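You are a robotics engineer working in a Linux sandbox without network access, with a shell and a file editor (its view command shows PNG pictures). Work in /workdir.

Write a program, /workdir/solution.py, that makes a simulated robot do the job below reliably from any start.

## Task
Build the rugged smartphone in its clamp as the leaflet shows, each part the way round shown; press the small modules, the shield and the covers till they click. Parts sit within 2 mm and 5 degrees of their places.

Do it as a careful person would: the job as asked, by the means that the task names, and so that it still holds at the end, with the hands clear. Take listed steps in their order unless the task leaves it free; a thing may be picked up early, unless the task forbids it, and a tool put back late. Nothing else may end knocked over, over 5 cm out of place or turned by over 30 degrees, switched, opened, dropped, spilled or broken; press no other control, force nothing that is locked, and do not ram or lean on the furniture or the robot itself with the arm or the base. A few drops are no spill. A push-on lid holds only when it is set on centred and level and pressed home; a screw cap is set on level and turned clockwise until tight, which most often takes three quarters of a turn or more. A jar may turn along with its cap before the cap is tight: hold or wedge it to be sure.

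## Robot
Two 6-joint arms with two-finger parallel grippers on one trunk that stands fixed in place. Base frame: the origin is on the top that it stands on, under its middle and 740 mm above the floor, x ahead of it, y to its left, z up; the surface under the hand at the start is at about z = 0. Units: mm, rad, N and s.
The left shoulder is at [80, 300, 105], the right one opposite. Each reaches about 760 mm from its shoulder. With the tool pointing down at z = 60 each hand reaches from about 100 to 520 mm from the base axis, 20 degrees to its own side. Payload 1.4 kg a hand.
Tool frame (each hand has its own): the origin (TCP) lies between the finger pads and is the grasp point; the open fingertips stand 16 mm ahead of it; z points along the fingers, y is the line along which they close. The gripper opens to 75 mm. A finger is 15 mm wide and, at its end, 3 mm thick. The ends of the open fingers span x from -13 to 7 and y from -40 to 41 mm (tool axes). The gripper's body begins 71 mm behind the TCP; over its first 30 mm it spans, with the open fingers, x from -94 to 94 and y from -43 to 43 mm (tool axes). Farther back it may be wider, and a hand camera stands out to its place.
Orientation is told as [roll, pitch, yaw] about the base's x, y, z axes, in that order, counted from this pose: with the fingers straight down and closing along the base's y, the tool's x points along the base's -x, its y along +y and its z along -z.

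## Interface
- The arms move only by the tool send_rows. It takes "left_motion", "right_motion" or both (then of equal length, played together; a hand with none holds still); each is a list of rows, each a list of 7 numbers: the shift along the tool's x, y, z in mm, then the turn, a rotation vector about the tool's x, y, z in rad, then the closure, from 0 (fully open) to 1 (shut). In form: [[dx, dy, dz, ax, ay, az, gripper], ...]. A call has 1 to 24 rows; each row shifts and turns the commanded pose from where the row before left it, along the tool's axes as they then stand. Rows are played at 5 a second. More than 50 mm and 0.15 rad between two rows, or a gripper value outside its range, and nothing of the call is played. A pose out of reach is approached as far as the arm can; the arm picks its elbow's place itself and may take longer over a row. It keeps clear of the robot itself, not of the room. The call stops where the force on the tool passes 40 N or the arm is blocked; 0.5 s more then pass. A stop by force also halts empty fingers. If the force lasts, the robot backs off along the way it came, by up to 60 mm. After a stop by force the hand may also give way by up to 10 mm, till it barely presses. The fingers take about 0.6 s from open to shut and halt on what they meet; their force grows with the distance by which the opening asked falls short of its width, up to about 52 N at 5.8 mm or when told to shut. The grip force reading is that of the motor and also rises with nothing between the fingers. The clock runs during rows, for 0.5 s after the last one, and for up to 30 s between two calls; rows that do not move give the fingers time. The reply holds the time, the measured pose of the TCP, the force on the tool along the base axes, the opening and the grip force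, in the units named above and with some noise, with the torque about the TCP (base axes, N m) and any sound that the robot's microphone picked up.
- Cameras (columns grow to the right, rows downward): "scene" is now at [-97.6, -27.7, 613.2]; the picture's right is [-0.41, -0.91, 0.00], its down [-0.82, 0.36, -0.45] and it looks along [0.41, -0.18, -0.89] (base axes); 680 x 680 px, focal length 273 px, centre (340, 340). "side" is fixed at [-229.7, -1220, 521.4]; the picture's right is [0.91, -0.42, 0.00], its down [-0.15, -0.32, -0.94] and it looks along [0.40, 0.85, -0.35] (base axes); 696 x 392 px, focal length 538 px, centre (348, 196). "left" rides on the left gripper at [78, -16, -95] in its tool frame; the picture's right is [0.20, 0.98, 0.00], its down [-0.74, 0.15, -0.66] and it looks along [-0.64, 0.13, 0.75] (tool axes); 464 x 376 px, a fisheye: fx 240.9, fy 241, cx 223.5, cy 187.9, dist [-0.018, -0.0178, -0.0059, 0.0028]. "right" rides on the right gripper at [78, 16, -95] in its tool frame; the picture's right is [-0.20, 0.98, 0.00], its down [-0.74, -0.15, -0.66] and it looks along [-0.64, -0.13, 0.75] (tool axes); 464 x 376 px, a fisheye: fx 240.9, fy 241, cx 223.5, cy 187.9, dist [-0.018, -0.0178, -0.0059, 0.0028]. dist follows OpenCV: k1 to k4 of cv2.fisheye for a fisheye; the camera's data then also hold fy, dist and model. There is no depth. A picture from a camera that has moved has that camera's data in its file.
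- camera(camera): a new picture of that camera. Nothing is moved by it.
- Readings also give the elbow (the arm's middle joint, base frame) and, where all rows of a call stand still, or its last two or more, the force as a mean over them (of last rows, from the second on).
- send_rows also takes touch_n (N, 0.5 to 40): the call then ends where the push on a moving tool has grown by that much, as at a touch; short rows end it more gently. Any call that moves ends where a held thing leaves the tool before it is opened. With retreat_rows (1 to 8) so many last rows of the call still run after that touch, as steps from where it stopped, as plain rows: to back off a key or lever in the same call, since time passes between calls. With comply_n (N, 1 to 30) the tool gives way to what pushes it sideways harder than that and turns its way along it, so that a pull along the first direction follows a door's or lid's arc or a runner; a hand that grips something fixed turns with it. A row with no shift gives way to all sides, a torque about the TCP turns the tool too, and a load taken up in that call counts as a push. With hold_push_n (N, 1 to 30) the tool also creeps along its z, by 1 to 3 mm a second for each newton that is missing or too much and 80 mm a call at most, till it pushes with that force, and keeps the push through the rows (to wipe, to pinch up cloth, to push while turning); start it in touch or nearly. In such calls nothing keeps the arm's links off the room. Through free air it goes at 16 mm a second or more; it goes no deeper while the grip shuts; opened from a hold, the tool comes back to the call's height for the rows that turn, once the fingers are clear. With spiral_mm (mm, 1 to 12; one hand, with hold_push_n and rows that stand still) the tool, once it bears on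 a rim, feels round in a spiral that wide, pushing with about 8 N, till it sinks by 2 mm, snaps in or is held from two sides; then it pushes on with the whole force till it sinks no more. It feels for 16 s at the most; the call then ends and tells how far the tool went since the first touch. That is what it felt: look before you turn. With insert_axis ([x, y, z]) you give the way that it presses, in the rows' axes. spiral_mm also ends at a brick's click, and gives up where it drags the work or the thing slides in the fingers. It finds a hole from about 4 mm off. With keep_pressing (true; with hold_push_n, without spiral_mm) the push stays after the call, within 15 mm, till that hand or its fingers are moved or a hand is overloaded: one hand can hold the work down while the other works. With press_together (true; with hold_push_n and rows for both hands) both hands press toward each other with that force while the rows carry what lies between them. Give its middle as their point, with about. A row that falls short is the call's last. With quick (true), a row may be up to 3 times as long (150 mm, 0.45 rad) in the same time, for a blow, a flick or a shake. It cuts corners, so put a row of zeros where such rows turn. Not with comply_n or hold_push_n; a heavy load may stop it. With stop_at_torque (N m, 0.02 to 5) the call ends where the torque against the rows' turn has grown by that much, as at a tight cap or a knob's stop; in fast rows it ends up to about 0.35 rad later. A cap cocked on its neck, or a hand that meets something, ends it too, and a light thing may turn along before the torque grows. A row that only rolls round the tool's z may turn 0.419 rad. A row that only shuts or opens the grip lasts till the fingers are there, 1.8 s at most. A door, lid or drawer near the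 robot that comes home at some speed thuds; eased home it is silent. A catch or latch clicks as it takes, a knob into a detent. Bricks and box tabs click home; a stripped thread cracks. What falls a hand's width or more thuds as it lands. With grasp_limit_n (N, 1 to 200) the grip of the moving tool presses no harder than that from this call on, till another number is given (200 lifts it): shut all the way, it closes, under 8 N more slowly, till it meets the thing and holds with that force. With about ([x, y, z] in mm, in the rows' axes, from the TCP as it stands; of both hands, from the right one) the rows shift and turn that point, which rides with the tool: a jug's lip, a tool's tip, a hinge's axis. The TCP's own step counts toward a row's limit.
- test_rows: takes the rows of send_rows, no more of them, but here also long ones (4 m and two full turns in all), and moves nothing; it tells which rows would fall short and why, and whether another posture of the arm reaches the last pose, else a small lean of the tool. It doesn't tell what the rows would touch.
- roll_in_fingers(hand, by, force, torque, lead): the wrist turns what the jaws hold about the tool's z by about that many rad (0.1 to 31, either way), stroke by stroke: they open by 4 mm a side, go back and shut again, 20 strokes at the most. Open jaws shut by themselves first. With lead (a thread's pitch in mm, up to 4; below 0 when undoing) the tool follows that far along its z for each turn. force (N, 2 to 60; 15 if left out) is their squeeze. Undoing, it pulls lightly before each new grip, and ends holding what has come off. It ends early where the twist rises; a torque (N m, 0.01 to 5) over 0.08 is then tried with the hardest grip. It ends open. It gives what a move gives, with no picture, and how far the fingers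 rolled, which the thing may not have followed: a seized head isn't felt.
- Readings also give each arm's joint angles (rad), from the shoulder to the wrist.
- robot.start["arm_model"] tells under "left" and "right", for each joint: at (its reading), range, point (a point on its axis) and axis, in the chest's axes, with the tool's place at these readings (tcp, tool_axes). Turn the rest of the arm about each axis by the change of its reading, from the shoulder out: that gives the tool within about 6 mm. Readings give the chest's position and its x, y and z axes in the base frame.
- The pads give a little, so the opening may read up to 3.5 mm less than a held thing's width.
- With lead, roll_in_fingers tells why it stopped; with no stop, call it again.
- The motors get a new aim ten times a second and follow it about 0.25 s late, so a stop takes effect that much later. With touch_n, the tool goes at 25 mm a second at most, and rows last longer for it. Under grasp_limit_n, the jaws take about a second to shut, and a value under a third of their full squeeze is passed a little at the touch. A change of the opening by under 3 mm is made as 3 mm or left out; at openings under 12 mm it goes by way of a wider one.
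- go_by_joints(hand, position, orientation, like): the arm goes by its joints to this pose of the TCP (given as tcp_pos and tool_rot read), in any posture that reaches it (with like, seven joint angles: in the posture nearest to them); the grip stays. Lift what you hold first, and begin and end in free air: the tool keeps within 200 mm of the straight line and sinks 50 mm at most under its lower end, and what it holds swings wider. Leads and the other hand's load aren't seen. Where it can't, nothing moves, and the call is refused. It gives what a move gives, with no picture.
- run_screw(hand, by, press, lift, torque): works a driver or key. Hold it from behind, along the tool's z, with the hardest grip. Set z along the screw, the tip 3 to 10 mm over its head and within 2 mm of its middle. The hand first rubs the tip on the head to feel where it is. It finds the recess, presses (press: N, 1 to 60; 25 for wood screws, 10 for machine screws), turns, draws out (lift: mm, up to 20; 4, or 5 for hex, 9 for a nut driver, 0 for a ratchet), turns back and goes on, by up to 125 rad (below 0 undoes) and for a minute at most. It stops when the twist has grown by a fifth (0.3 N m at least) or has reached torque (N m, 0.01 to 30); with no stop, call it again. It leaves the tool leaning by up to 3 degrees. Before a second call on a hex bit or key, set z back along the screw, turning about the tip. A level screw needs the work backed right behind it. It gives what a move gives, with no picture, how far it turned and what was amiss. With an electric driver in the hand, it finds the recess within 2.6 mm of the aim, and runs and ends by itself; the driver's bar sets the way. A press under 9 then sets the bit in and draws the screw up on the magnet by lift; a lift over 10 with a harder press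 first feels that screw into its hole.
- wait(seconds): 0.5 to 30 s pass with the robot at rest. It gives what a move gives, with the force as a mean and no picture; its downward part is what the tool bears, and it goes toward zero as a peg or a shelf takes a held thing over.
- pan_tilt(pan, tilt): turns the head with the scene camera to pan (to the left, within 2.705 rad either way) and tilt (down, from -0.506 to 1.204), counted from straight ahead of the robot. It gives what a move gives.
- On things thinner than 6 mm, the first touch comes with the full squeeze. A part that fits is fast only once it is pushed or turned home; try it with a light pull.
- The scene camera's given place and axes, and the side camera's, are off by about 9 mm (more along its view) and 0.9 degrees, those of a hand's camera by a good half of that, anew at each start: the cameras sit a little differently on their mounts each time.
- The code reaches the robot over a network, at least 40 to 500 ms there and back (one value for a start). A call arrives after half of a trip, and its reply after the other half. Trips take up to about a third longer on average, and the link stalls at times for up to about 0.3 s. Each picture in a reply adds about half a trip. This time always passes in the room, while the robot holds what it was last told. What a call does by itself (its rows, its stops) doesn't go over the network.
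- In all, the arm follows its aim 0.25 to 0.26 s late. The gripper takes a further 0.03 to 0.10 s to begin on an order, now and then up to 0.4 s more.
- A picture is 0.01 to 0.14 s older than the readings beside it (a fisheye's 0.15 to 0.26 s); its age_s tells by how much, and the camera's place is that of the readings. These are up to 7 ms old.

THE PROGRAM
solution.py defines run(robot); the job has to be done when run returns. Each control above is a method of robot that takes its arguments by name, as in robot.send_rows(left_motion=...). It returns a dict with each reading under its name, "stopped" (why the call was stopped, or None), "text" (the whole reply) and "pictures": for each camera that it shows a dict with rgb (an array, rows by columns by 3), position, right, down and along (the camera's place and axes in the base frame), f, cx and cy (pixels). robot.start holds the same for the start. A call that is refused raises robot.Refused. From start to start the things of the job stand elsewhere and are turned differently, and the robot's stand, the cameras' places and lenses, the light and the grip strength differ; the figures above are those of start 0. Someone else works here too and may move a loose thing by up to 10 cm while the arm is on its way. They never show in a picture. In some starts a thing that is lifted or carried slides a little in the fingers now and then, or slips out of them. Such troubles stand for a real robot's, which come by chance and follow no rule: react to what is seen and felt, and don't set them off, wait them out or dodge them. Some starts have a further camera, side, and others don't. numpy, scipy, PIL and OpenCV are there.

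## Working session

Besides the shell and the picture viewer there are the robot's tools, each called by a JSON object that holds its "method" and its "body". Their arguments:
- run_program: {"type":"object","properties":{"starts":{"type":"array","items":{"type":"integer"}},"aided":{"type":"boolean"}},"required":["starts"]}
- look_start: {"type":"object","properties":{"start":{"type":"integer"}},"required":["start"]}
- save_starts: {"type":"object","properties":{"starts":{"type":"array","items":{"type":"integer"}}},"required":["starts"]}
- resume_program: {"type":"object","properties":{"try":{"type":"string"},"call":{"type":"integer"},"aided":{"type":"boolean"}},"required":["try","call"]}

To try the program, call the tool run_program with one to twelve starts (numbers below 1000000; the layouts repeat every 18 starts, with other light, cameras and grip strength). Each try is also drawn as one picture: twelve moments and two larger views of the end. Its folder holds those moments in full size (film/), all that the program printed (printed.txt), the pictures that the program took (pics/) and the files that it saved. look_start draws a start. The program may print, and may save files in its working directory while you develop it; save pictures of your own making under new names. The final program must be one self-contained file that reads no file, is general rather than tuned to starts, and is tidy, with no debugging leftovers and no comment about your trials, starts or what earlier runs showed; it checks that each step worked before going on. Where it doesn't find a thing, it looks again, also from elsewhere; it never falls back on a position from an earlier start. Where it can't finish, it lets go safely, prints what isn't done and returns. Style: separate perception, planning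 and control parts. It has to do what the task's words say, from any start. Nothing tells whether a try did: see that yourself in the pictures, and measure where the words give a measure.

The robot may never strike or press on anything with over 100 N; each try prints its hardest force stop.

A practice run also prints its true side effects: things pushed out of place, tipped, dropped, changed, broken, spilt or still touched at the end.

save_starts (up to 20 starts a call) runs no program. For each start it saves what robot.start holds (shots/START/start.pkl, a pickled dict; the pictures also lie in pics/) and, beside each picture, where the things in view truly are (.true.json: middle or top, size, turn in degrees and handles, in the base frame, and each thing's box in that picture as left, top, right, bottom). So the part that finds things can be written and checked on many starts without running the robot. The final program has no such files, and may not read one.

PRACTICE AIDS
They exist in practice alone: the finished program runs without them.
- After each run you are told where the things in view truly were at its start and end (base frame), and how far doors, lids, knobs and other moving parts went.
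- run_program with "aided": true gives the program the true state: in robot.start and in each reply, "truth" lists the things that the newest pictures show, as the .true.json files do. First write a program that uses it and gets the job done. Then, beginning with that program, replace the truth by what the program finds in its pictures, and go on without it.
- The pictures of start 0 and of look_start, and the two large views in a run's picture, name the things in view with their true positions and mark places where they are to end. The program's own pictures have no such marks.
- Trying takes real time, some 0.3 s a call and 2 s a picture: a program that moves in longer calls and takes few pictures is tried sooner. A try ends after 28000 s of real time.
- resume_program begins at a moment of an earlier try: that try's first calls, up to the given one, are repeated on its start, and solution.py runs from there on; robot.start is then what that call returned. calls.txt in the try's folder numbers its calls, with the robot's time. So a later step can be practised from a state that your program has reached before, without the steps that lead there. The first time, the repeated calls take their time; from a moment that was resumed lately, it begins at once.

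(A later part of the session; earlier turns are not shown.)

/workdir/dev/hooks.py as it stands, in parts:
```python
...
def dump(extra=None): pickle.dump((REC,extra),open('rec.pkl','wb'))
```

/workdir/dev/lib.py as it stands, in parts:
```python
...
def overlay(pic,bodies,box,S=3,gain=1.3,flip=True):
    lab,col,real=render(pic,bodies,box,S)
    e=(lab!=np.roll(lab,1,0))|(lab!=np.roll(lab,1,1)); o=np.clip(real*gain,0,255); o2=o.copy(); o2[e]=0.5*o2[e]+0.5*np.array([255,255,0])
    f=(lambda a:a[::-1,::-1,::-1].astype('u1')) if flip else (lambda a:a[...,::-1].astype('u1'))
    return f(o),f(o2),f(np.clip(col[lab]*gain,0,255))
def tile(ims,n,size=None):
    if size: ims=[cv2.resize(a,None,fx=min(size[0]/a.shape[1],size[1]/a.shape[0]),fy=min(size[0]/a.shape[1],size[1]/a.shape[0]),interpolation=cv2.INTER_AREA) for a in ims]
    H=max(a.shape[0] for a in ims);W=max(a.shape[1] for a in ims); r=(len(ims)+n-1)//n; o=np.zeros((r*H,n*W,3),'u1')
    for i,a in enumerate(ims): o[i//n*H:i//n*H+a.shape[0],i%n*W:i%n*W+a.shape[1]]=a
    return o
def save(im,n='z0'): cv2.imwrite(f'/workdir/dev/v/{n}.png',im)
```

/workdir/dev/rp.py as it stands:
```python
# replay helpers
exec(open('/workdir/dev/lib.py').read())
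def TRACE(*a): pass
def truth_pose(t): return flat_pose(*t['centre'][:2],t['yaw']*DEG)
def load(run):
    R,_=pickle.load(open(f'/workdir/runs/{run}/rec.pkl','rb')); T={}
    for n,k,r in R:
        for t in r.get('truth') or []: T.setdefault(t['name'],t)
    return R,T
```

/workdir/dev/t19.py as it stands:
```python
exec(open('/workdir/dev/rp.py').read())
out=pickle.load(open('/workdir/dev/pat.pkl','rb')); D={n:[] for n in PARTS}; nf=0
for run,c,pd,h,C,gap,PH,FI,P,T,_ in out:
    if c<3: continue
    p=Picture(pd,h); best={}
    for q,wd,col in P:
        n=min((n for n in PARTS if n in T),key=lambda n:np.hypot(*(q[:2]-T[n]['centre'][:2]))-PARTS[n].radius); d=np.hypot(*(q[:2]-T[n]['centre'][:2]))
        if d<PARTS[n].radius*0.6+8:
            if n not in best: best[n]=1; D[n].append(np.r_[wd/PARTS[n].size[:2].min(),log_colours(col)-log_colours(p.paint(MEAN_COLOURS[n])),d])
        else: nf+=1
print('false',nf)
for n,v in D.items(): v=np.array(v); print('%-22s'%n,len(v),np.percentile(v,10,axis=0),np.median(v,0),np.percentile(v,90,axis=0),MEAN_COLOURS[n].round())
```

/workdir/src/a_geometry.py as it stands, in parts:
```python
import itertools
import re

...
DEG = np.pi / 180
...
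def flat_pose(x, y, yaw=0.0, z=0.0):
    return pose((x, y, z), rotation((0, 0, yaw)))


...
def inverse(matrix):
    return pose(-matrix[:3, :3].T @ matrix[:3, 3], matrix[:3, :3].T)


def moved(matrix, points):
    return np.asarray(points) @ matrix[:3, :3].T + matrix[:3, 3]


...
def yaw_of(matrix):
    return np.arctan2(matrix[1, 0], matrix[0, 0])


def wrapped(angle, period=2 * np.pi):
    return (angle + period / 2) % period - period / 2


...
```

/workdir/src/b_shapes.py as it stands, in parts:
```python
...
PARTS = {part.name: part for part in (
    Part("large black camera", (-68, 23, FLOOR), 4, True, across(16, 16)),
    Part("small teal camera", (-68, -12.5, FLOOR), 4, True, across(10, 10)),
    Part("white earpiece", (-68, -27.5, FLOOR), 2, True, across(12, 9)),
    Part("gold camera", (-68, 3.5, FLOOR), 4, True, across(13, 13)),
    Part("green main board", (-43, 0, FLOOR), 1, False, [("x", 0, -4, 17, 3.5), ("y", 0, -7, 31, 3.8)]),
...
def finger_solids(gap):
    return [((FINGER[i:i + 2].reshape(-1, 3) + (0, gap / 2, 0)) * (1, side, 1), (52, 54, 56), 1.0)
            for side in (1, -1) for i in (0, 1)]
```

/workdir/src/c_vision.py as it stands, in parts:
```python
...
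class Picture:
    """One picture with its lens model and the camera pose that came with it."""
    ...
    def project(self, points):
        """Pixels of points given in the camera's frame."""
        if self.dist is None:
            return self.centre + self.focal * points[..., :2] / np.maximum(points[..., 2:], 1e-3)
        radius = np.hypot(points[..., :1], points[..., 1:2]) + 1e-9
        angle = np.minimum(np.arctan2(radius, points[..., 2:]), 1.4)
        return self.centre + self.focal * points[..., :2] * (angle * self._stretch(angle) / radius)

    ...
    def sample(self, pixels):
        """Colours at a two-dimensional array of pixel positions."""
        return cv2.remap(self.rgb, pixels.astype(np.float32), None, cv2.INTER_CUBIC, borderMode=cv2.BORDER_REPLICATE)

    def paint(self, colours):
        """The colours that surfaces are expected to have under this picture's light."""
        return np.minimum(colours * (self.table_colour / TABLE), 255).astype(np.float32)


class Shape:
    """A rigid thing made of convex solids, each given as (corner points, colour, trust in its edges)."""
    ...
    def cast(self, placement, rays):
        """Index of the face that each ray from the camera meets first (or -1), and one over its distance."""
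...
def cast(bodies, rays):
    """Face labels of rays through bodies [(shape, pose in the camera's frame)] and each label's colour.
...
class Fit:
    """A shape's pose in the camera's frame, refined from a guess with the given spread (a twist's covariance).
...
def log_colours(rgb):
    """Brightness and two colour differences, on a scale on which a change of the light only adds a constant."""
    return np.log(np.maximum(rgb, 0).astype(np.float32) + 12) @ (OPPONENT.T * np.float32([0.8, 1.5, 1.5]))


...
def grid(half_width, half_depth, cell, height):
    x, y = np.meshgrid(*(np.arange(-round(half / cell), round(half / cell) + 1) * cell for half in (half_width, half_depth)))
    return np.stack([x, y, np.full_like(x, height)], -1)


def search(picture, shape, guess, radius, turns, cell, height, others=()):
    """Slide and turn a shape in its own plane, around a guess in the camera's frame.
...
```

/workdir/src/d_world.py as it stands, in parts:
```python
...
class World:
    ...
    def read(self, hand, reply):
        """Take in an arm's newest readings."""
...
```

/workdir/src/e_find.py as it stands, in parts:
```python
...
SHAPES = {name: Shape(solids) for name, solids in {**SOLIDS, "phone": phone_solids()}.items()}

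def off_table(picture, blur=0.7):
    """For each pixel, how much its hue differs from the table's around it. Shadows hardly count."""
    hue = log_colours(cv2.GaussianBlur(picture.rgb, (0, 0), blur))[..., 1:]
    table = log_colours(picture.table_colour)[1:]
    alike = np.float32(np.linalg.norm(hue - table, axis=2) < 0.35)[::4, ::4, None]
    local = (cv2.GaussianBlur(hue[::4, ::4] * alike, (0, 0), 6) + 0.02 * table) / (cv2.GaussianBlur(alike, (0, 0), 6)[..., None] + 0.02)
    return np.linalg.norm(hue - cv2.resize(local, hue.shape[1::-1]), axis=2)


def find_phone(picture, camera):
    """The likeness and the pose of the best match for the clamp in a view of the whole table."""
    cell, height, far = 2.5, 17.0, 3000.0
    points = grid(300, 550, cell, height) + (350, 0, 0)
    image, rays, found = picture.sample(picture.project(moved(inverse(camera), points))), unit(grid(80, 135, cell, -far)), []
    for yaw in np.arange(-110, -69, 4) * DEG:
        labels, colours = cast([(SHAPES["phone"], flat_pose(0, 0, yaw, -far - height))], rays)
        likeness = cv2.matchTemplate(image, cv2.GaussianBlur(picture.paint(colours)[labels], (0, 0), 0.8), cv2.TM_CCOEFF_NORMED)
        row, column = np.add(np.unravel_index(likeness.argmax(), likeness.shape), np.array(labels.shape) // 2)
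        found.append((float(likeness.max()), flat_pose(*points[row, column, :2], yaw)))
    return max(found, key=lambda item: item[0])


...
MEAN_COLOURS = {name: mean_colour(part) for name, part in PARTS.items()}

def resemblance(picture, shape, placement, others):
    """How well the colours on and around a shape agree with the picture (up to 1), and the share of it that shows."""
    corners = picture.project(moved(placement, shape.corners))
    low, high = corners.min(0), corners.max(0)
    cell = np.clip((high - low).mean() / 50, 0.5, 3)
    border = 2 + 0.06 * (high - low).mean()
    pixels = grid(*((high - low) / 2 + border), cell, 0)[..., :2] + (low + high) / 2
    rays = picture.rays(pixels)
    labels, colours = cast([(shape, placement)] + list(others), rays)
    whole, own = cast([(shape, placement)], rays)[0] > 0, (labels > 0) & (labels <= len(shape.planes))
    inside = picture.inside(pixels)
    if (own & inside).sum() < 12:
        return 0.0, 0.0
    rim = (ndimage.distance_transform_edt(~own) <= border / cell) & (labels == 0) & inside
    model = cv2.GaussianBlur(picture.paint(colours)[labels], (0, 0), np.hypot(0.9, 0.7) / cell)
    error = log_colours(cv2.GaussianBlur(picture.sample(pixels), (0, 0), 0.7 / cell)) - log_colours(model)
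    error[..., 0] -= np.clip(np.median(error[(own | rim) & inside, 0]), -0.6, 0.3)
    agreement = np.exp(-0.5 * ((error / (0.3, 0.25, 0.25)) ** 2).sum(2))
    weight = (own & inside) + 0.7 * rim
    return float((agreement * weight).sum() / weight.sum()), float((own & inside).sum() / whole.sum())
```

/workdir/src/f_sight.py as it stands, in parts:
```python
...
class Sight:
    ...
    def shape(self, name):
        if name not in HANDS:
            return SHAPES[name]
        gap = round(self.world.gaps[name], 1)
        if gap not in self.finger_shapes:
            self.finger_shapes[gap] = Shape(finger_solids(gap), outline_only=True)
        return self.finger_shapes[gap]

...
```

```bash
cd /workdir && python - <<'E'
p='/workdir/src/e_find.py'; s=open(p).read()
a=s.index("def off_table"); b=s.index("def find_phone")
s=s[:a]+'''def off_table(picture):
    """For each pixel, how much its colour differs from the table's around it. Soft shadows don't count."""
    colours, table = log_colours(cv2.GaussianBlur(picture.rgb, (0, 0), 0.7)), log_colours(picture.table_colour)
    alike = np.float32(np.linalg.norm((colours - table) * (0.3, 1, 1), axis=2) < 0.3)[::4, ::4, None]
    local = (cv2.GaussianBlur(colours[::4, ::4] * alike, (0, 0), 6) + 0.02 * table) / (cv2.GaussianBlur(alike, (0, 0), 6)[..., None] + 0.02)
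    difference = colours - cv2.resize(local, colours.shape[1::-1])
    difference[..., 0] = np.maximum(-0.5 - difference[..., 0], 0) * 0.7
    return np.linalg.norm(difference, axis=2)


'''+s[b:]
open(p,'w').write(s)
E
cat > dev/t20.py <<'E'
exec(open('/workdir/dev/rp.py').read())
out=pickle.load(open('/workdir/dev/pat.pkl','rb')); ims=[]
for run,c,pd,h,C,gap,PH,FI,P,T,_ in out:
    if (run,c) in (('18',3),('26',10),('32',9)):
        p=Picture(pd,h); o=off_table(p); ims+=[np.clip(p.rgb[::-1,::-1,::-1]*1.3,0,255).astype('u1'),np.dstack([np.uint8(np.clip(o*400,0,255))]*2+[np.uint8(o>0.22)*255])[::-1,::-1]]
save(tile(ims[::2]+ims[1::2],3))
E
OMP_NUM_THREADS=1 python dev/t20.py; OMP_NUM_THREADS=1 python dev/t18.py >/dev/null; OMP_NUM_THREADS=1 python dev/t19.py | cut -c1-120;  OMP_NUM_THREADS=1 python dev/t20.py
```

```text
false 696
large black camera     41 [ 0.75 -0.69 -0.19 -0.25  3.81] [ 0.88 -0.43 -0.13 -0.18  7.35] [ 0.98 -0.   -0.1  -0.08 12.33
small teal camera      31 [ 0.66 -0.38 -0.13 -0.19  2.65] [ 0.92 -0.16  0.01 -0.12  6.46] [ 0.98  0.07  0.67  0.3  10.92
white earpiece         42 [ 0.9  -0.08 -0.12 -0.17  2.68] [ 1.1   0.08 -0.1  -0.13  6.79] [ 1.24  0.2  -0.08 -0.1  11.04
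gold camera            41 [ 0.51 -0.54 -0.18 -0.2   4.04] [ 1.01 -0.38 -0.15 -0.05  8.07] [ 1.1   0.08 -0.12  0.09 11.39
green main board       55 [ 0.63 -0.81 -0.36 -0.21  8.03] [ 0.81 -0.42 -0.1  -0.17 14.59] [ 0.94 -0.08  0.05 -0.13 23.85
copper shield          48 [ 0.66 -0.64 -0.31 -0.5   2.41] [ 0.99 -0.4  -0.13 -0.21  7.92] [ 1.15  0.55 -0.06 -0.03 13.91
red headphone jack     44 [ 1.26 -0.6  -0.55 -0.98  3.41] [ 1.48 -0.24 -0.31 -0.72  7.97] [ 1.55  0.14 -0.13 -0.56 10.42
blue charging module   54 [ 0.84 -0.48  0.03  0.03  5.16] [ 1.04 -0.21  0.11  0.11  9.85] [ 1.13  0.04  0.23  0.23 14.05
loudspeaker            36 [ 0.46 -0.64 -0.12 -0.19  5.12] [ 0.94 -0.45 -0.1  -0.15  9.42] [ 0.99  0.04 -0.08 -0.12 15.07
silver buzzer          38 [ 0.77 -0.34 -0.38 -0.19  5.79] [ 0.95 -0.15 -0.21 -0.09  8.09] [ 1.04  0.19 -0.08  0.15 11.53
yellow card reader     38 [ 0.98 -0.49 -0.08 -0.3   5.  ] [ 1.09 -0.3  -0.06 -0.03  9.22] [ 1.15  0.13 -0.04  0.09 11.91
silver battery         38 [ 0.2  -0.4  -0.14 -0.28  2.59] [ 0.66 -0.17 -0.09 -0.11  9.54] [ 0.96  0.05 -0.07 -0.08 31.2 
black camera cover     29 [ 0.27 -0.54 -0.12 -0.14  6.44] [ 0.86 -0.37 -0.09 -0.1  18.84] [ 0.94 -0.03 -0.07 -0.06 28.92
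grey speaker cover     32 [ 0.39 -0.41 -0.09 -0.1   3.55] [ 0.87 -0.28 -0.06 -0.07 13.74] [ 0.96  0.03 -0.05 -0.03 26.87
orange battery door    30 [ 0.25 -0.3  -0.06 -0.28 10.1 ] [ 0.79 -0.16  0.01 -0.06 13.45] [ 1.04  0.14  0.09  0.17 31.57
```

View /workdir/dev/v/z0.png

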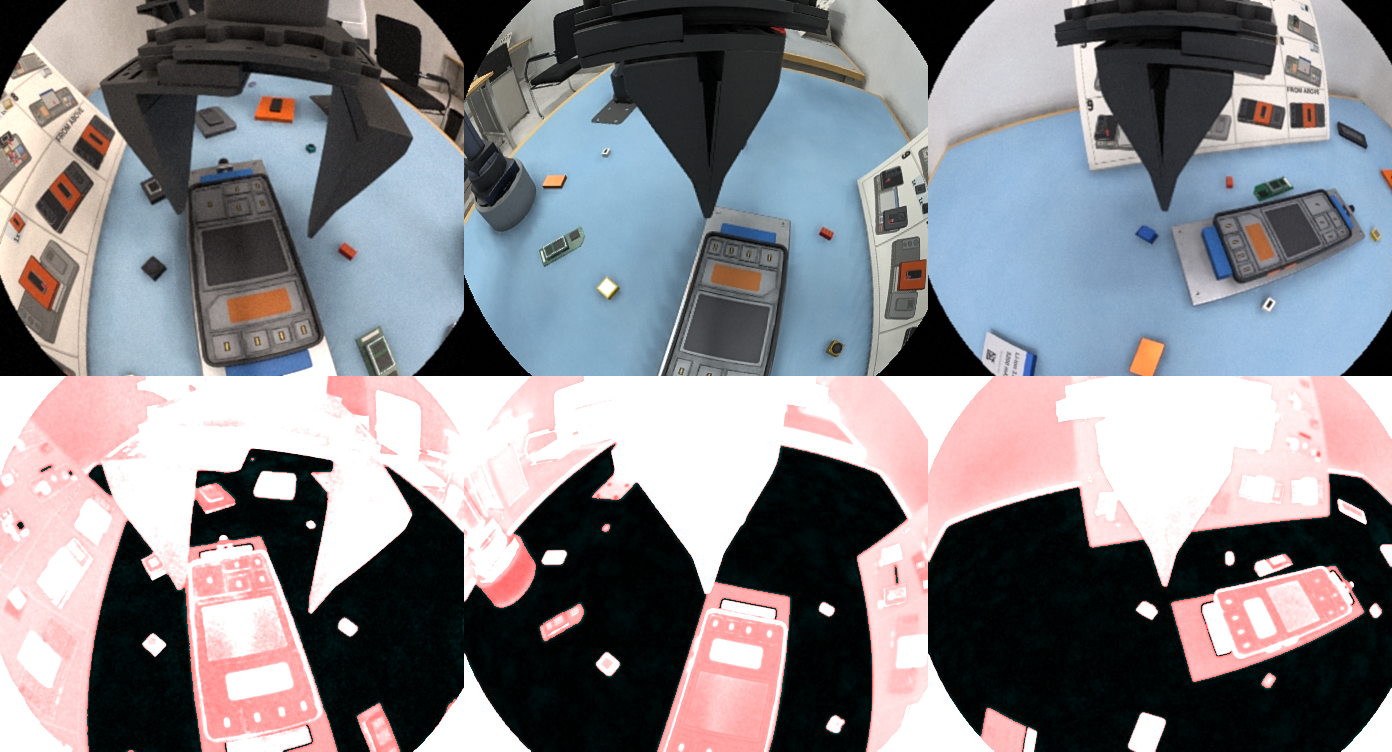

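```bash
cd /workdir && cat >> src/e_find.py <<'E'


def may_be(part, picture, width, colour):
    """Whether a patch has roughly the width and the colour of a part."""
    expected = log_colours(picture.paint(MEAN_COLOURS[part.name]))
    difference = log_colours(colour) - expected
    return (0.5 < width / (part.size[:2].min() + 0.3 * part.size[2]) < 1.4 and -1.2 < difference[0] < 1.4
            and np.hypot(*difference[1:]) < 0.45 + 0.4 * np.hypot(*expected[1:]))


def tried_on(part, picture, camera, point, others):
    """Fits of a part that lies on the table near a point, one for each way round that looks different."""
    shape, guess = SHAPES[part.name], inverse(camera) @ flat_pose(*point[:2])
    cell = max(0.8 * np.linalg.norm(guess[:3, 3]) / picture.focal[0], part.radius / 20)
    period = 2 * np.pi / part.turns
    turns = np.linspace(0, period, int(period / min(1.8 * cell / part.radius, 0.26)) + 1, endpoint=False)
    best = search(picture, shape, guess, 0.6 * part.radius + 3 * cell, turns, cell, part.size[2] / 2, others)[0][1]
    return [Fit(picture, shape, best @ flat_pose(0, 0, turn), [2 * cell, 2 * cell, 1, 0.01, 0.01, 0.15], others, limit=250)
            for turn in ((0, np.pi) if part.turns == 1 else (0,))]
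E
cat > dev/t21.py <<'E'
exec(open('/workdir/dev/rp.py').read())
out=pickle.load(open('/workdir/dev/pat.pkl','rb')); res=[]; t0=time.time(); FS={}
for i,(run,c,pd,h,C,gap,PH,FI,P,T,_) in enumerate(out):
    if c<3 or c in(5,7): continue
    p=Picture(pd,h); others=[(SHAPES['phone'],PH),(FS.setdefault(round(gap),Shape(finger_solids(gap))),FI)]
    for j,(q,wd,col) in enumerate(P):
        for part in PARTS.values():
            if not may_be(part,p,wd,col): continue
            for f in tried_on(part,p,C,q,others):
                W=C@f.pose; t=T.get(part.name); e=(99,99) if t is None else (np.hypot(*(W[:2,3]-t['centre'][:2])),abs(wrapped(yaw_of(W)-t['yaw']*DEG,2*np.pi/part.turns))/DEG)
                res.append((i,j,part.name,f.support,f.count,f.pose,e))
pickle.dump(res,open('/workdir/dev/cand.pkl','wb')); print(len(res),time.time()-t0)
E
cat > dev/t22.py <<'E'
exec(open('/workdir/dev/rp.py').read())
out=pickle.load(open('/workdir/dev/pat.pkl','rb')); res=pickle.load(open('/workdir/dev/cand.pkl','rb')); G={}; FS={}; li=None
for i,j,n,sup,cnt,X,e in res:
    run,c,pd,h,C,gap,PH,FI,P,T,_=out[i]
    if li!=i: p=Picture(pd,h); li=i; others=[(SHAPES['phone'],PH),(FS.setdefault(round(gap),Shape(finger_solids(gap))),FI)]
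    r,v=resemblance(p,SHAPES[n],X,others); G.setdefault((i,j),[]).append((r*(0.5+0.5*sup),r,sup,v,n,e,X,cnt))
pickle.dump(G,open('/workdir/dev/G.pkl','wb'))
good={n:[] for n in PARTS}; bad=[]; marg={n:[] for n in PARTS}
for k,L in G.items():
    L.sort(key=lambda a:-a[0]); b=L[0]
    if b[3]<0.8: continue
    if b[5][0]<17 and b[5][1]<(25 if PARTS[b[4]].radius<12 else 8): good[b[4]].append(b[:3]); marg[b[4]].append(b[0]-max([a[0] for a in L[1:]]+[0]))
    else: bad.append((b[:4],b[4],b[5],k,out[k[0]][:2],np.linalg.norm(b[6][:3,3])))
for n,v in good.items(): v=np.array(v); print('%-22s'%n,len(v),'min',v.min(0),'10%',np.percentile(v,10,axis=0),'med',np.median(v,0),'margin',np.percentile(marg[n],[0,10,50]))
for b in sorted(bad,key=lambda b:-b[0][0])[:22]: print(np.array(b[0]),b[1],np.array(b[2]).round(),b[3],b[4],int(b[5]))
E
OMP_NUM_THREADS=1 python dev/t21.py; OMP_NUM_THREADS=1 python dev/t22.py
```

```text
3031 182.7457594871521
large black camera     33 min [0.45 0.51 0.72] 10% [0.47 0.53 0.76] med [0.57 0.64 0.8 ] margin [0.22 0.28 0.41]
small teal camera      29 min [0.48 0.56 0.7 ] 10% [0.55 0.61 0.78] med [0.6  0.66 0.81] margin [0.27 0.3  0.38]
white earpiece         36 min [0.52 0.6  0.64] 10% [0.6  0.67 0.7 ] med [0.68 0.77 0.77] margin [0.09 0.17 0.29]
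gold camera            32 min [0.33 0.37 0.75] 10% [0.41 0.46 0.77] med [0.49 0.54 0.8 ] margin [0.09 0.16 0.29]
green main board       67 min [0.4  0.45 0.73] 10% [0.43 0.5  0.76] med [0.52 0.58 0.8 ] margin [0.11 0.14 0.2 ]
copper shield          35 min [0.13 0.14 0.64] 10% [0.32 0.36 0.79] med [0.41 0.45 0.81] margin [0.03 0.17 0.28]
red headphone jack     38 min [0.32 0.35 0.59] 10% [0.34 0.4  0.72] med [0.43 0.48 0.77] margin [0.11 0.15 0.22]
blue charging module   39 min [0.31 0.36 0.67] 10% [0.58 0.66 0.77] med [0.73 0.82 0.8 ] margin [0.2  0.44 0.69]
loudspeaker            27 min [0.36 0.41 0.75] 10% [0.45 0.5  0.78] med [0.54 0.59 0.81] margin [0.1  0.1  0.24]
silver buzzer          34 min [0.49 0.54 0.62] 10% [0.5  0.59 0.66] med [0.56 0.66 0.73] margin [0.12 0.24 0.46]
yellow card reader     34 min [0.3  0.33 0.74] 10% [0.48 0.54 0.77] med [0.62 0.7  0.79] margin [0.04 0.13 0.29]
silver battery         20 min [0.5  0.56 0.75] 10% [0.52 0.59 0.77] med [0.58 0.65 0.78] margin [0.08 0.08 0.12]
black camera cover     12 min [0.55 0.6  0.79] 10% [0.62 0.69 0.79] med [0.66 0.73 0.81] margin [0.09 0.22 0.25]
grey speaker cover     16 min [0.64 0.73 0.72] 10% [0.65 0.73 0.74] med [0.73 0.83 0.78] margin [0.09 0.09 0.11]
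orange battery door    15 min [0.29 0.32 0.77] 10% [0.49 0.56 0.77] med [0.58 0.65 0.8 ] margin [0.29 0.49 0.58]
[0.75 0.83 0.81 1.  ] grey speaker cover [21.  0.] (102, 2) ('28', 4) 372
[0.72 0.81 0.78 1.  ] grey speaker cover [21.  2.] (74, 0) ('25', 14) 294
[0.72 0.81 0.78 1.  ] black camera cover [19.  1.] (154, 0) ('32', 15) 262
[0.72 0.79 0.82 1.  ] black camera cover [22.  2.] (72, 0) ('25', 12) 269
[0.72 0.82 0.74 1.  ] grey speaker cover [19.  3.] (133, 0) ('29', 15) 278
[0.72 0.84 0.71 1.  ] grey speaker cover [22.  2.] (131, 0) ('29', 13) 303
[0.71 0.81 0.76 1.  ] black camera cover [18.  0.] (152, 1) ('32', 13) 281
[0.71 0.79 0.8  1.  ] grey speaker cover [21.  0.] (101, 2) ('28', 3) 390
[0.71 0.79 0.79 1.  ] copper shield [19.  2.] (111, 0) ('28', 13) 229
[0.7  0.77 0.82 1.  ] blue charging module [18.  1.] (102, 5) ('28', 4) 281
[0.69 0.76 0.81 0.92] black camera cover [19.  2.] (73, 0) ('25', 13) 297
[0.68 0.76 0.79 1.  ] black camera cover [18.  2.] (69, 0) ('25', 9) 387
[0.68 0.75 0.81 1.  ] yellow card reader [22.  1.] (72, 3) ('25', 12) 229
[0.65 0.72 0.82 1.  ] copper shield [19.  2.] (110, 0) ('28', 12) 272
[0.65 0.72 0.8  1.  ] small teal camera [21.  2.] (110, 3) ('28', 12) 302
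[0.63 0.72 0.76 1.  ] small teal camera [21. 11.] (116, 4) ('28', 18) 317
[0.62 0.68 0.8  1.  ] orange battery door [25.  2.] (132, 0) ('29', 14) 242
[0.62 0.69 0.78 1.  ] yellow card reader [19.  1.] (126, 2) ('29', 8) 251
[0.6  0.68 0.79 1.  ] orange battery door [18.  0.] (152, 0) ('32', 13) 237
[0.58 0.66 0.77 0.81] yellow card reader [18.  4.] (124, 7) ('29', 6) 250
[0.57 0.64 0.78 1.  ] yellow card reader [17.  1.] (42, 4) ('22', 4) 340
[0.57 0.62 0.81 1.  ] loudspeaker [23.  2.] (74, 1) ('25', 14) 239
```

```bash
cd /workdir && cat > dev/t23.py <<'E'
exec(open('/workdir/dev/rp.py').read())
out=pickle.load(open('/workdir/dev/pat.pkl','rb')); G=pickle.load(open('/workdir/dev/G.pkl','rb')); bad=[]; ims=[]
for k,L in G.items():
    L.sort(key=lambda a:-a[0]); b=L[0]
    if b[3]>=0.6 and not(b[5][0]<30 and b[5][1]<(25 if PARTS[b[4]].radius<12 else 8)): bad.append((b[:4],b[4],b[5],k,out[k[0]][:2],b[6]))
for b in sorted(bad,key=lambda b:-b[0][0])[:18]:
    print(np.array(b[0]),b[1],np.array(b[2]).round(),b[3],b[4],int(np.linalg.norm(b[5][:3,3]))); p=Picture(out[b[3][0]][2]); c=p.project(b[5][:3,3]).astype(int)
    ims.append(overlay(p,[(SHAPES[b[1]],b[5])],(c[0]-35,c[1]-35,c[0]+35,c[1]+35),2)[1])
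save(tile(ims,6))
E
OMP_NUM_THREADS=1 python dev/t23.py
```

```text
[0.46 0.73 0.26 1.  ] white earpiece [183.  26.] (131, 6) ('29', 13) 382
[0.44 0.51 0.72 1.  ] gold camera [11. 26.] (68, 2) ('25', 8) 384
[0.44 0.52 0.66 0.6 ] large black camera [212.  45.] (109, 3) ('28', 11) 223
[0.43 0.57 0.52 0.88] white earpiece [251.  31.] (148, 5) ('32', 9) 271
[0.43 0.54 0.61 1.  ] white earpiece [681.  81.] (136, 5) ('29', 18) 367
[0.42 0.5  0.66 1.  ] gold camera [ 9. 43.] (157, 8) ('32', 18) 400
[0.42 0.52 0.61 1.  ] silver buzzer [334.  14.] (50, 4) ('22', 12) 247
[0.42 0.61 0.36 1.  ] white earpiece [227.  70.] (106, 4) ('28', 8) 249
[0.41 0.5  0.64 0.91] large black camera [196.   5.] (27, 4) ('21', 10) 358
[0.41 0.68 0.22 1.  ] white earpiece [171.  25.] (131, 8) ('29', 13) 392
[0.41 0.52 0.57 0.85] large black camera [548.  42.] (115, 10) ('28', 17) 270
[0.41 0.59 0.39 1.  ] silver battery [1031.   78.] (58, 3) ('22', 20) 356
[0.41 0.56 0.47 0.81] white earpiece [115.  53.] (51, 5) ('22', 13) 274
[0.41 0.51 0.61 0.66] loudspeaker [337.  89.] (109, 2) ('28', 11) 223
[0.4  0.55 0.46 1.  ] silver buzzer [117.  79.] (88, 14) ('26', 9) 384
[0.4  0.52 0.52 0.85] large black camera [450.   6.] (149, 11) ('32', 10) 393
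[0.39 0.57 0.39 1.  ] white earpiece [436.  67.] (154, 11) ('32', 15) 350
[0.39 0.54 0.44 1.  ] white earpiece [328.  69.] (150, 4) ('32', 11) 390
```

View /workdir/dev/v/z0.png

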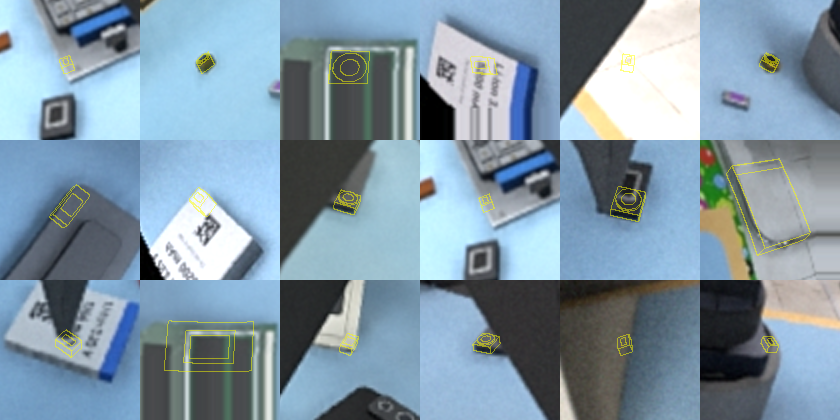

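```bash
cd /workdir && python - <<'E'
p='/workdir/src/e_find.py'; s=open(p).read()
a=s.index("def off_table"); b=s.index("def find_phone"); s=s[:a]+s[b:]
s=s.replace("off_table(picture)","picture.foreign")
a=s.index("def resemblance"); b=s.index("def may_be")
s=s[:a]+'''class Likeness:
    """How a shape at a pose compares with a picture; each figure goes up to 1.

    shown: the share of it that nothing hides. filled: the share of that which isn't bare table. colours: how
    well its colours agree. free: the share of its outline with no known thing behind it; clean: of that, bare table."""

    def __init__(self, picture, shape, placement, others):
        corners = picture.project(moved(placement, shape.corners))
        low, high = corners.min(0), corners.max(0)
        cell, border = np.clip((high - low).mean() / 50, 0.5, 3), 3.5 + 0.04 * (high - low).mean()
        pixels = grid(*np.minimum((high - low) / 2 + border, 250), cell, 0)[..., :2] + (low + high) / 2
        rays, inside = picture.rays(pixels), picture.inside(pixels)
        labels, colours = cast([(shape, placement)] + list(others), rays)
        whole, own = cast([(shape, placement)], rays)[0] > 0, (labels > 0) & (labels <= len(shape.planes)) & inside
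        self.shown, self.filled, self.colours, self.free, self.clean = own.sum() / max(whole.sum(), 1), 1.0, 0.0, 0.0, 0.0
        if own.sum() < 12:
            return
        apart = ndimage.distance_transform_edt(~whole) * cell
        rim = (apart > 1.8) & (apart <= border)
        open_rim = rim & inside & (labels == 0)
        foreign = cv2.remap(picture.foreign, np.float32(pixels), None, cv2.INTER_LINEAR) > 0.25
        model = cv2.GaussianBlur(picture.paint(colours)[labels], (0, 0), np.hypot(0.9, 0.7) / cell)
        error = (log_colours(cv2.GaussianBlur(picture.sample(pixels), (0, 0), 0.7 / cell)) - log_colours(model))[own]
        gloss = np.clip(np.median(error[:, 0]), -0.6, 0.7)
        tolerance = 0.22 + 0.25 * np.linalg.norm(log_colours(model)[own][:, 1:], axis=1)
        misfit = ((error[:, 0] - gloss) / 0.35) ** 2 + ((gloss + 0.15) / 0.9) ** 2 + (error[:, 1:] ** 2).sum(1) / tolerance ** 2
        self.colours, self.filled = np.exp(-0.5 * misfit).mean(), foreign[own].mean()
        self.free, self.clean = open_rim.sum() / rim.sum(), (open_rim & ~foreign).sum() / max(open_rim.sum(), 1)


'''+s[b:]
open(p,'w').write(s)
p='/workdir/src/c_vision.py'; s=open(p).read()
s=s.replace('''    def paint(self, colours):''','''    @functools.cached_property
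    def foreign(self):
        """For each pixel, how much its colour differs from the table's around it. Soft shadows don't count."""
        colours, table = log_colours(cv2.GaussianBlur(self.rgb, (0, 0), 0.7)), log_colours(self.table_colour)
        alike = np.float32(np.linalg.norm((colours - table) * (0.3, 1, 1), axis=2) < 0.3)[::4, ::4, None]
        around = cv2.GaussianBlur(colours[::4, ::4] * alike, (0, 0), 6) + 0.02 * table
        difference = colours - cv2.resize(around / (cv2.GaussianBlur(alike, (0, 0), 6)[..., None] + 0.02), tuple(self.size))
        difference[..., 0] = np.maximum(-0.5 - difference[..., 0], 0) * 0.7
        return np.linalg.norm(difference, axis=2)

    def paint(self, colours):''')
open(p,'w').write(s)
p='/workdir/src/a_geometry.py'; s=open(p).read(); s=s.replace("import itertools\n","import functools\nimport itertools\n"); open(p,'w').write(s)
E
cat > dev/t22.py <<'E'
exec(open('/workdir/dev/rp.py').read())
out=pickle.load(open('/workdir/dev/pat.pkl','rb')); res=pickle.load(open('/workdir/dev/cand.pkl','rb')); G={}; FS={}; li=None
for i,j,n,sup,cnt,X,e in res:
    run,c,pd,h,C,gap,PH,FI,P,T,_=out[i]
    if li!=i: p=Picture(pd,h); li=i; others=[(SHAPES['phone'],PH),(FS.setdefault(round(gap),Shape(finger_solids(gap))),FI)]
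    k=Likeness(p,SHAPES[n],X,others); G.setdefault((i,j),[]).append((k.colours*k.filled*k.clean**2*sup,k.colours,k.filled,k.clean,k.free,k.shown,sup,n,e,X))
good={n:[] for n in PARTS}; bad=[]; marg={n:[] for n in PARTS}; ims=[]
for k,L in G.items():
    L.sort(key=lambda a:-a[0]); b=L[0]
    if b[5]<0.85 or b[4]<0.6: continue
    if b[8][0]<30 and b[8][1]<(46 if PARTS[b[7]].radius<12 else 8): good[b[7]].append(b[:7]); marg[b[7]].append(max([a[0] for a in L[1:]]+[0])/b[0])
    else: bad.append((b[:7],b[7],b[8],k,out[k[0]][:2],b[9]))
for n,v in good.items(): v=np.array(v); print('%-20s'%n[:20],len(v),'min',v.min(0)[[0,1,2,3,6]],'10%',np.percentile(v,10,axis=0)[[0,1,2,3,6]],'2nd',np.percentile(marg[n],[100,90,50]))
for b in sorted(bad,key=lambda b:-b[0][0])[:10]: print(np.array(b[0]),b[1],np.array(b[2]).round(),b[3],b[4],int(np.linalg.norm(b[5][:3,3])))
E
OMP_NUM_THREADS=1 python dev/t22.py
```

```text
large black camera   33 min [0.22 0.37 0.81 0.84 0.72] 10% [0.26 0.38 0.88 1.   0.76] 2nd [0.3  0.22 0.04]
small teal camera    32 min [0.3  0.55 0.53 0.99 0.7 ] 10% [0.41 0.61 0.78 1.   0.77] 2nd [0.15 0.1  0.05]
white earpiece       36 min [0.2  0.56 0.49 0.96 0.64] 10% [0.34 0.62 0.7  1.   0.7 ] 2nd [0.62 0.43 0.2 ]
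gold camera          36 min [0.24 0.34 0.88 0.93 0.66] 10% [0.33 0.49 0.91 1.   0.75] 2nd [0.46 0.28 0.08]
green main board     66 min [0.33 0.48 0.82 0.98 0.73] 10% [0.35 0.53 0.86 0.99 0.76] 2nd [0.53 0.43 0.32]
copper shield        37 min [0.12 0.16 0.96 0.81 0.64] 10% [0.3  0.47 0.99 0.95 0.79] 2nd [0.34 0.15 0.08]
red headphone jack   40 min [0.2  0.27 0.98 0.94 0.59] 10% [0.33 0.48 0.99 0.99 0.72] 2nd [0.28 0.11 0.04]
blue charging module 40 min [0.28 0.49 0.78 0.98 0.67] 10% [0.56 0.75 0.93 1.   0.77] 2nd [0.12 0.09 0.  ]
loudspeaker          28 min [0.26 0.38 0.85 1.   0.75] 10% [0.31 0.45 0.86 1.   0.78] 2nd [0.53 0.27 0.17]
silver buzzer        35 min [0.17 0.48 0.43 0.92 0.62] 10% [0.18 0.51 0.51 1.   0.65] 2nd [0.88 0.26 0.  ]
yellow card reader   39 min [0.01 0.29 0.95 0.45 0.2 ] 10% [0.43 0.63 1.   0.98 0.76] 2nd [0.88 0.52 0.2 ]
silver battery       19 min [0.32 0.51 0.89 0.95 0.75] 10% [0.43 0.59 0.9  0.99 0.76] 2nd [0.71 0.66 0.54]
black camera cover   17 min [0.48 0.6  0.94 0.94 0.76] 10% [0.5  0.66 0.95 0.98 0.78] 2nd [0.61 0.53 0.5 ]
grey speaker cover   21 min [0.49 0.75 0.85 0.94 0.71] 10% [0.5  0.75 0.87 0.98 0.73] 2nd [0.78 0.77 0.72]
orange battery door  16 min [0.3  0.62 1.   0.68 0.77] 10% [0.42 0.73 1.   0.84 0.77] 2nd [0. 0. 0.]
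[0.2  0.42 1.   0.84 0.63 0.87 0.66] loudspeaker [156.  33.] (50, 1) ('22', 12) 279
[0.2  0.42 1.   0.84 0.63 0.87 0.66] loudspeaker [156.  33.] (50, 2) ('22', 12) 279
[0.18 0.49 0.83 0.83 0.66 0.91 0.64] large black camera [196.   5.] (27, 4) ('21', 10) 358
[0.13 0.48 0.73 0.85 0.67 0.96 0.52] silver buzzer [264.  59.] (131, 6) ('29', 13) 372
[0.12 0.53 1.   0.61 0.71 0.88 0.61] copper shield [663.   5.] (114, 1) ('28', 16) 259
[0.12 0.29 0.94 0.83 0.7  0.87 0.62] loudspeaker [368.  59.] (124, 3) ('29', 6) 388
[0.11 0.45 1.   0.7  1.   1.   0.49] red headphone jack [55. 42.] (44, 4) ('22', 6) 304
[0.11 0.45 0.95 0.71 1.   1.   0.49] small teal camera [363.  28.] (92, 12) ('26', 13) 406
[0.11 0.55 0.99 0.61 0.74 0.98 0.52] silver buzzer [225.   1.] (106, 4) ('28', 8) 251
[0.1  0.32 0.98 0.76 0.69 0.94 0.57] yellow card reader [282.  21.] (101, 4) ('28', 3) 225
```

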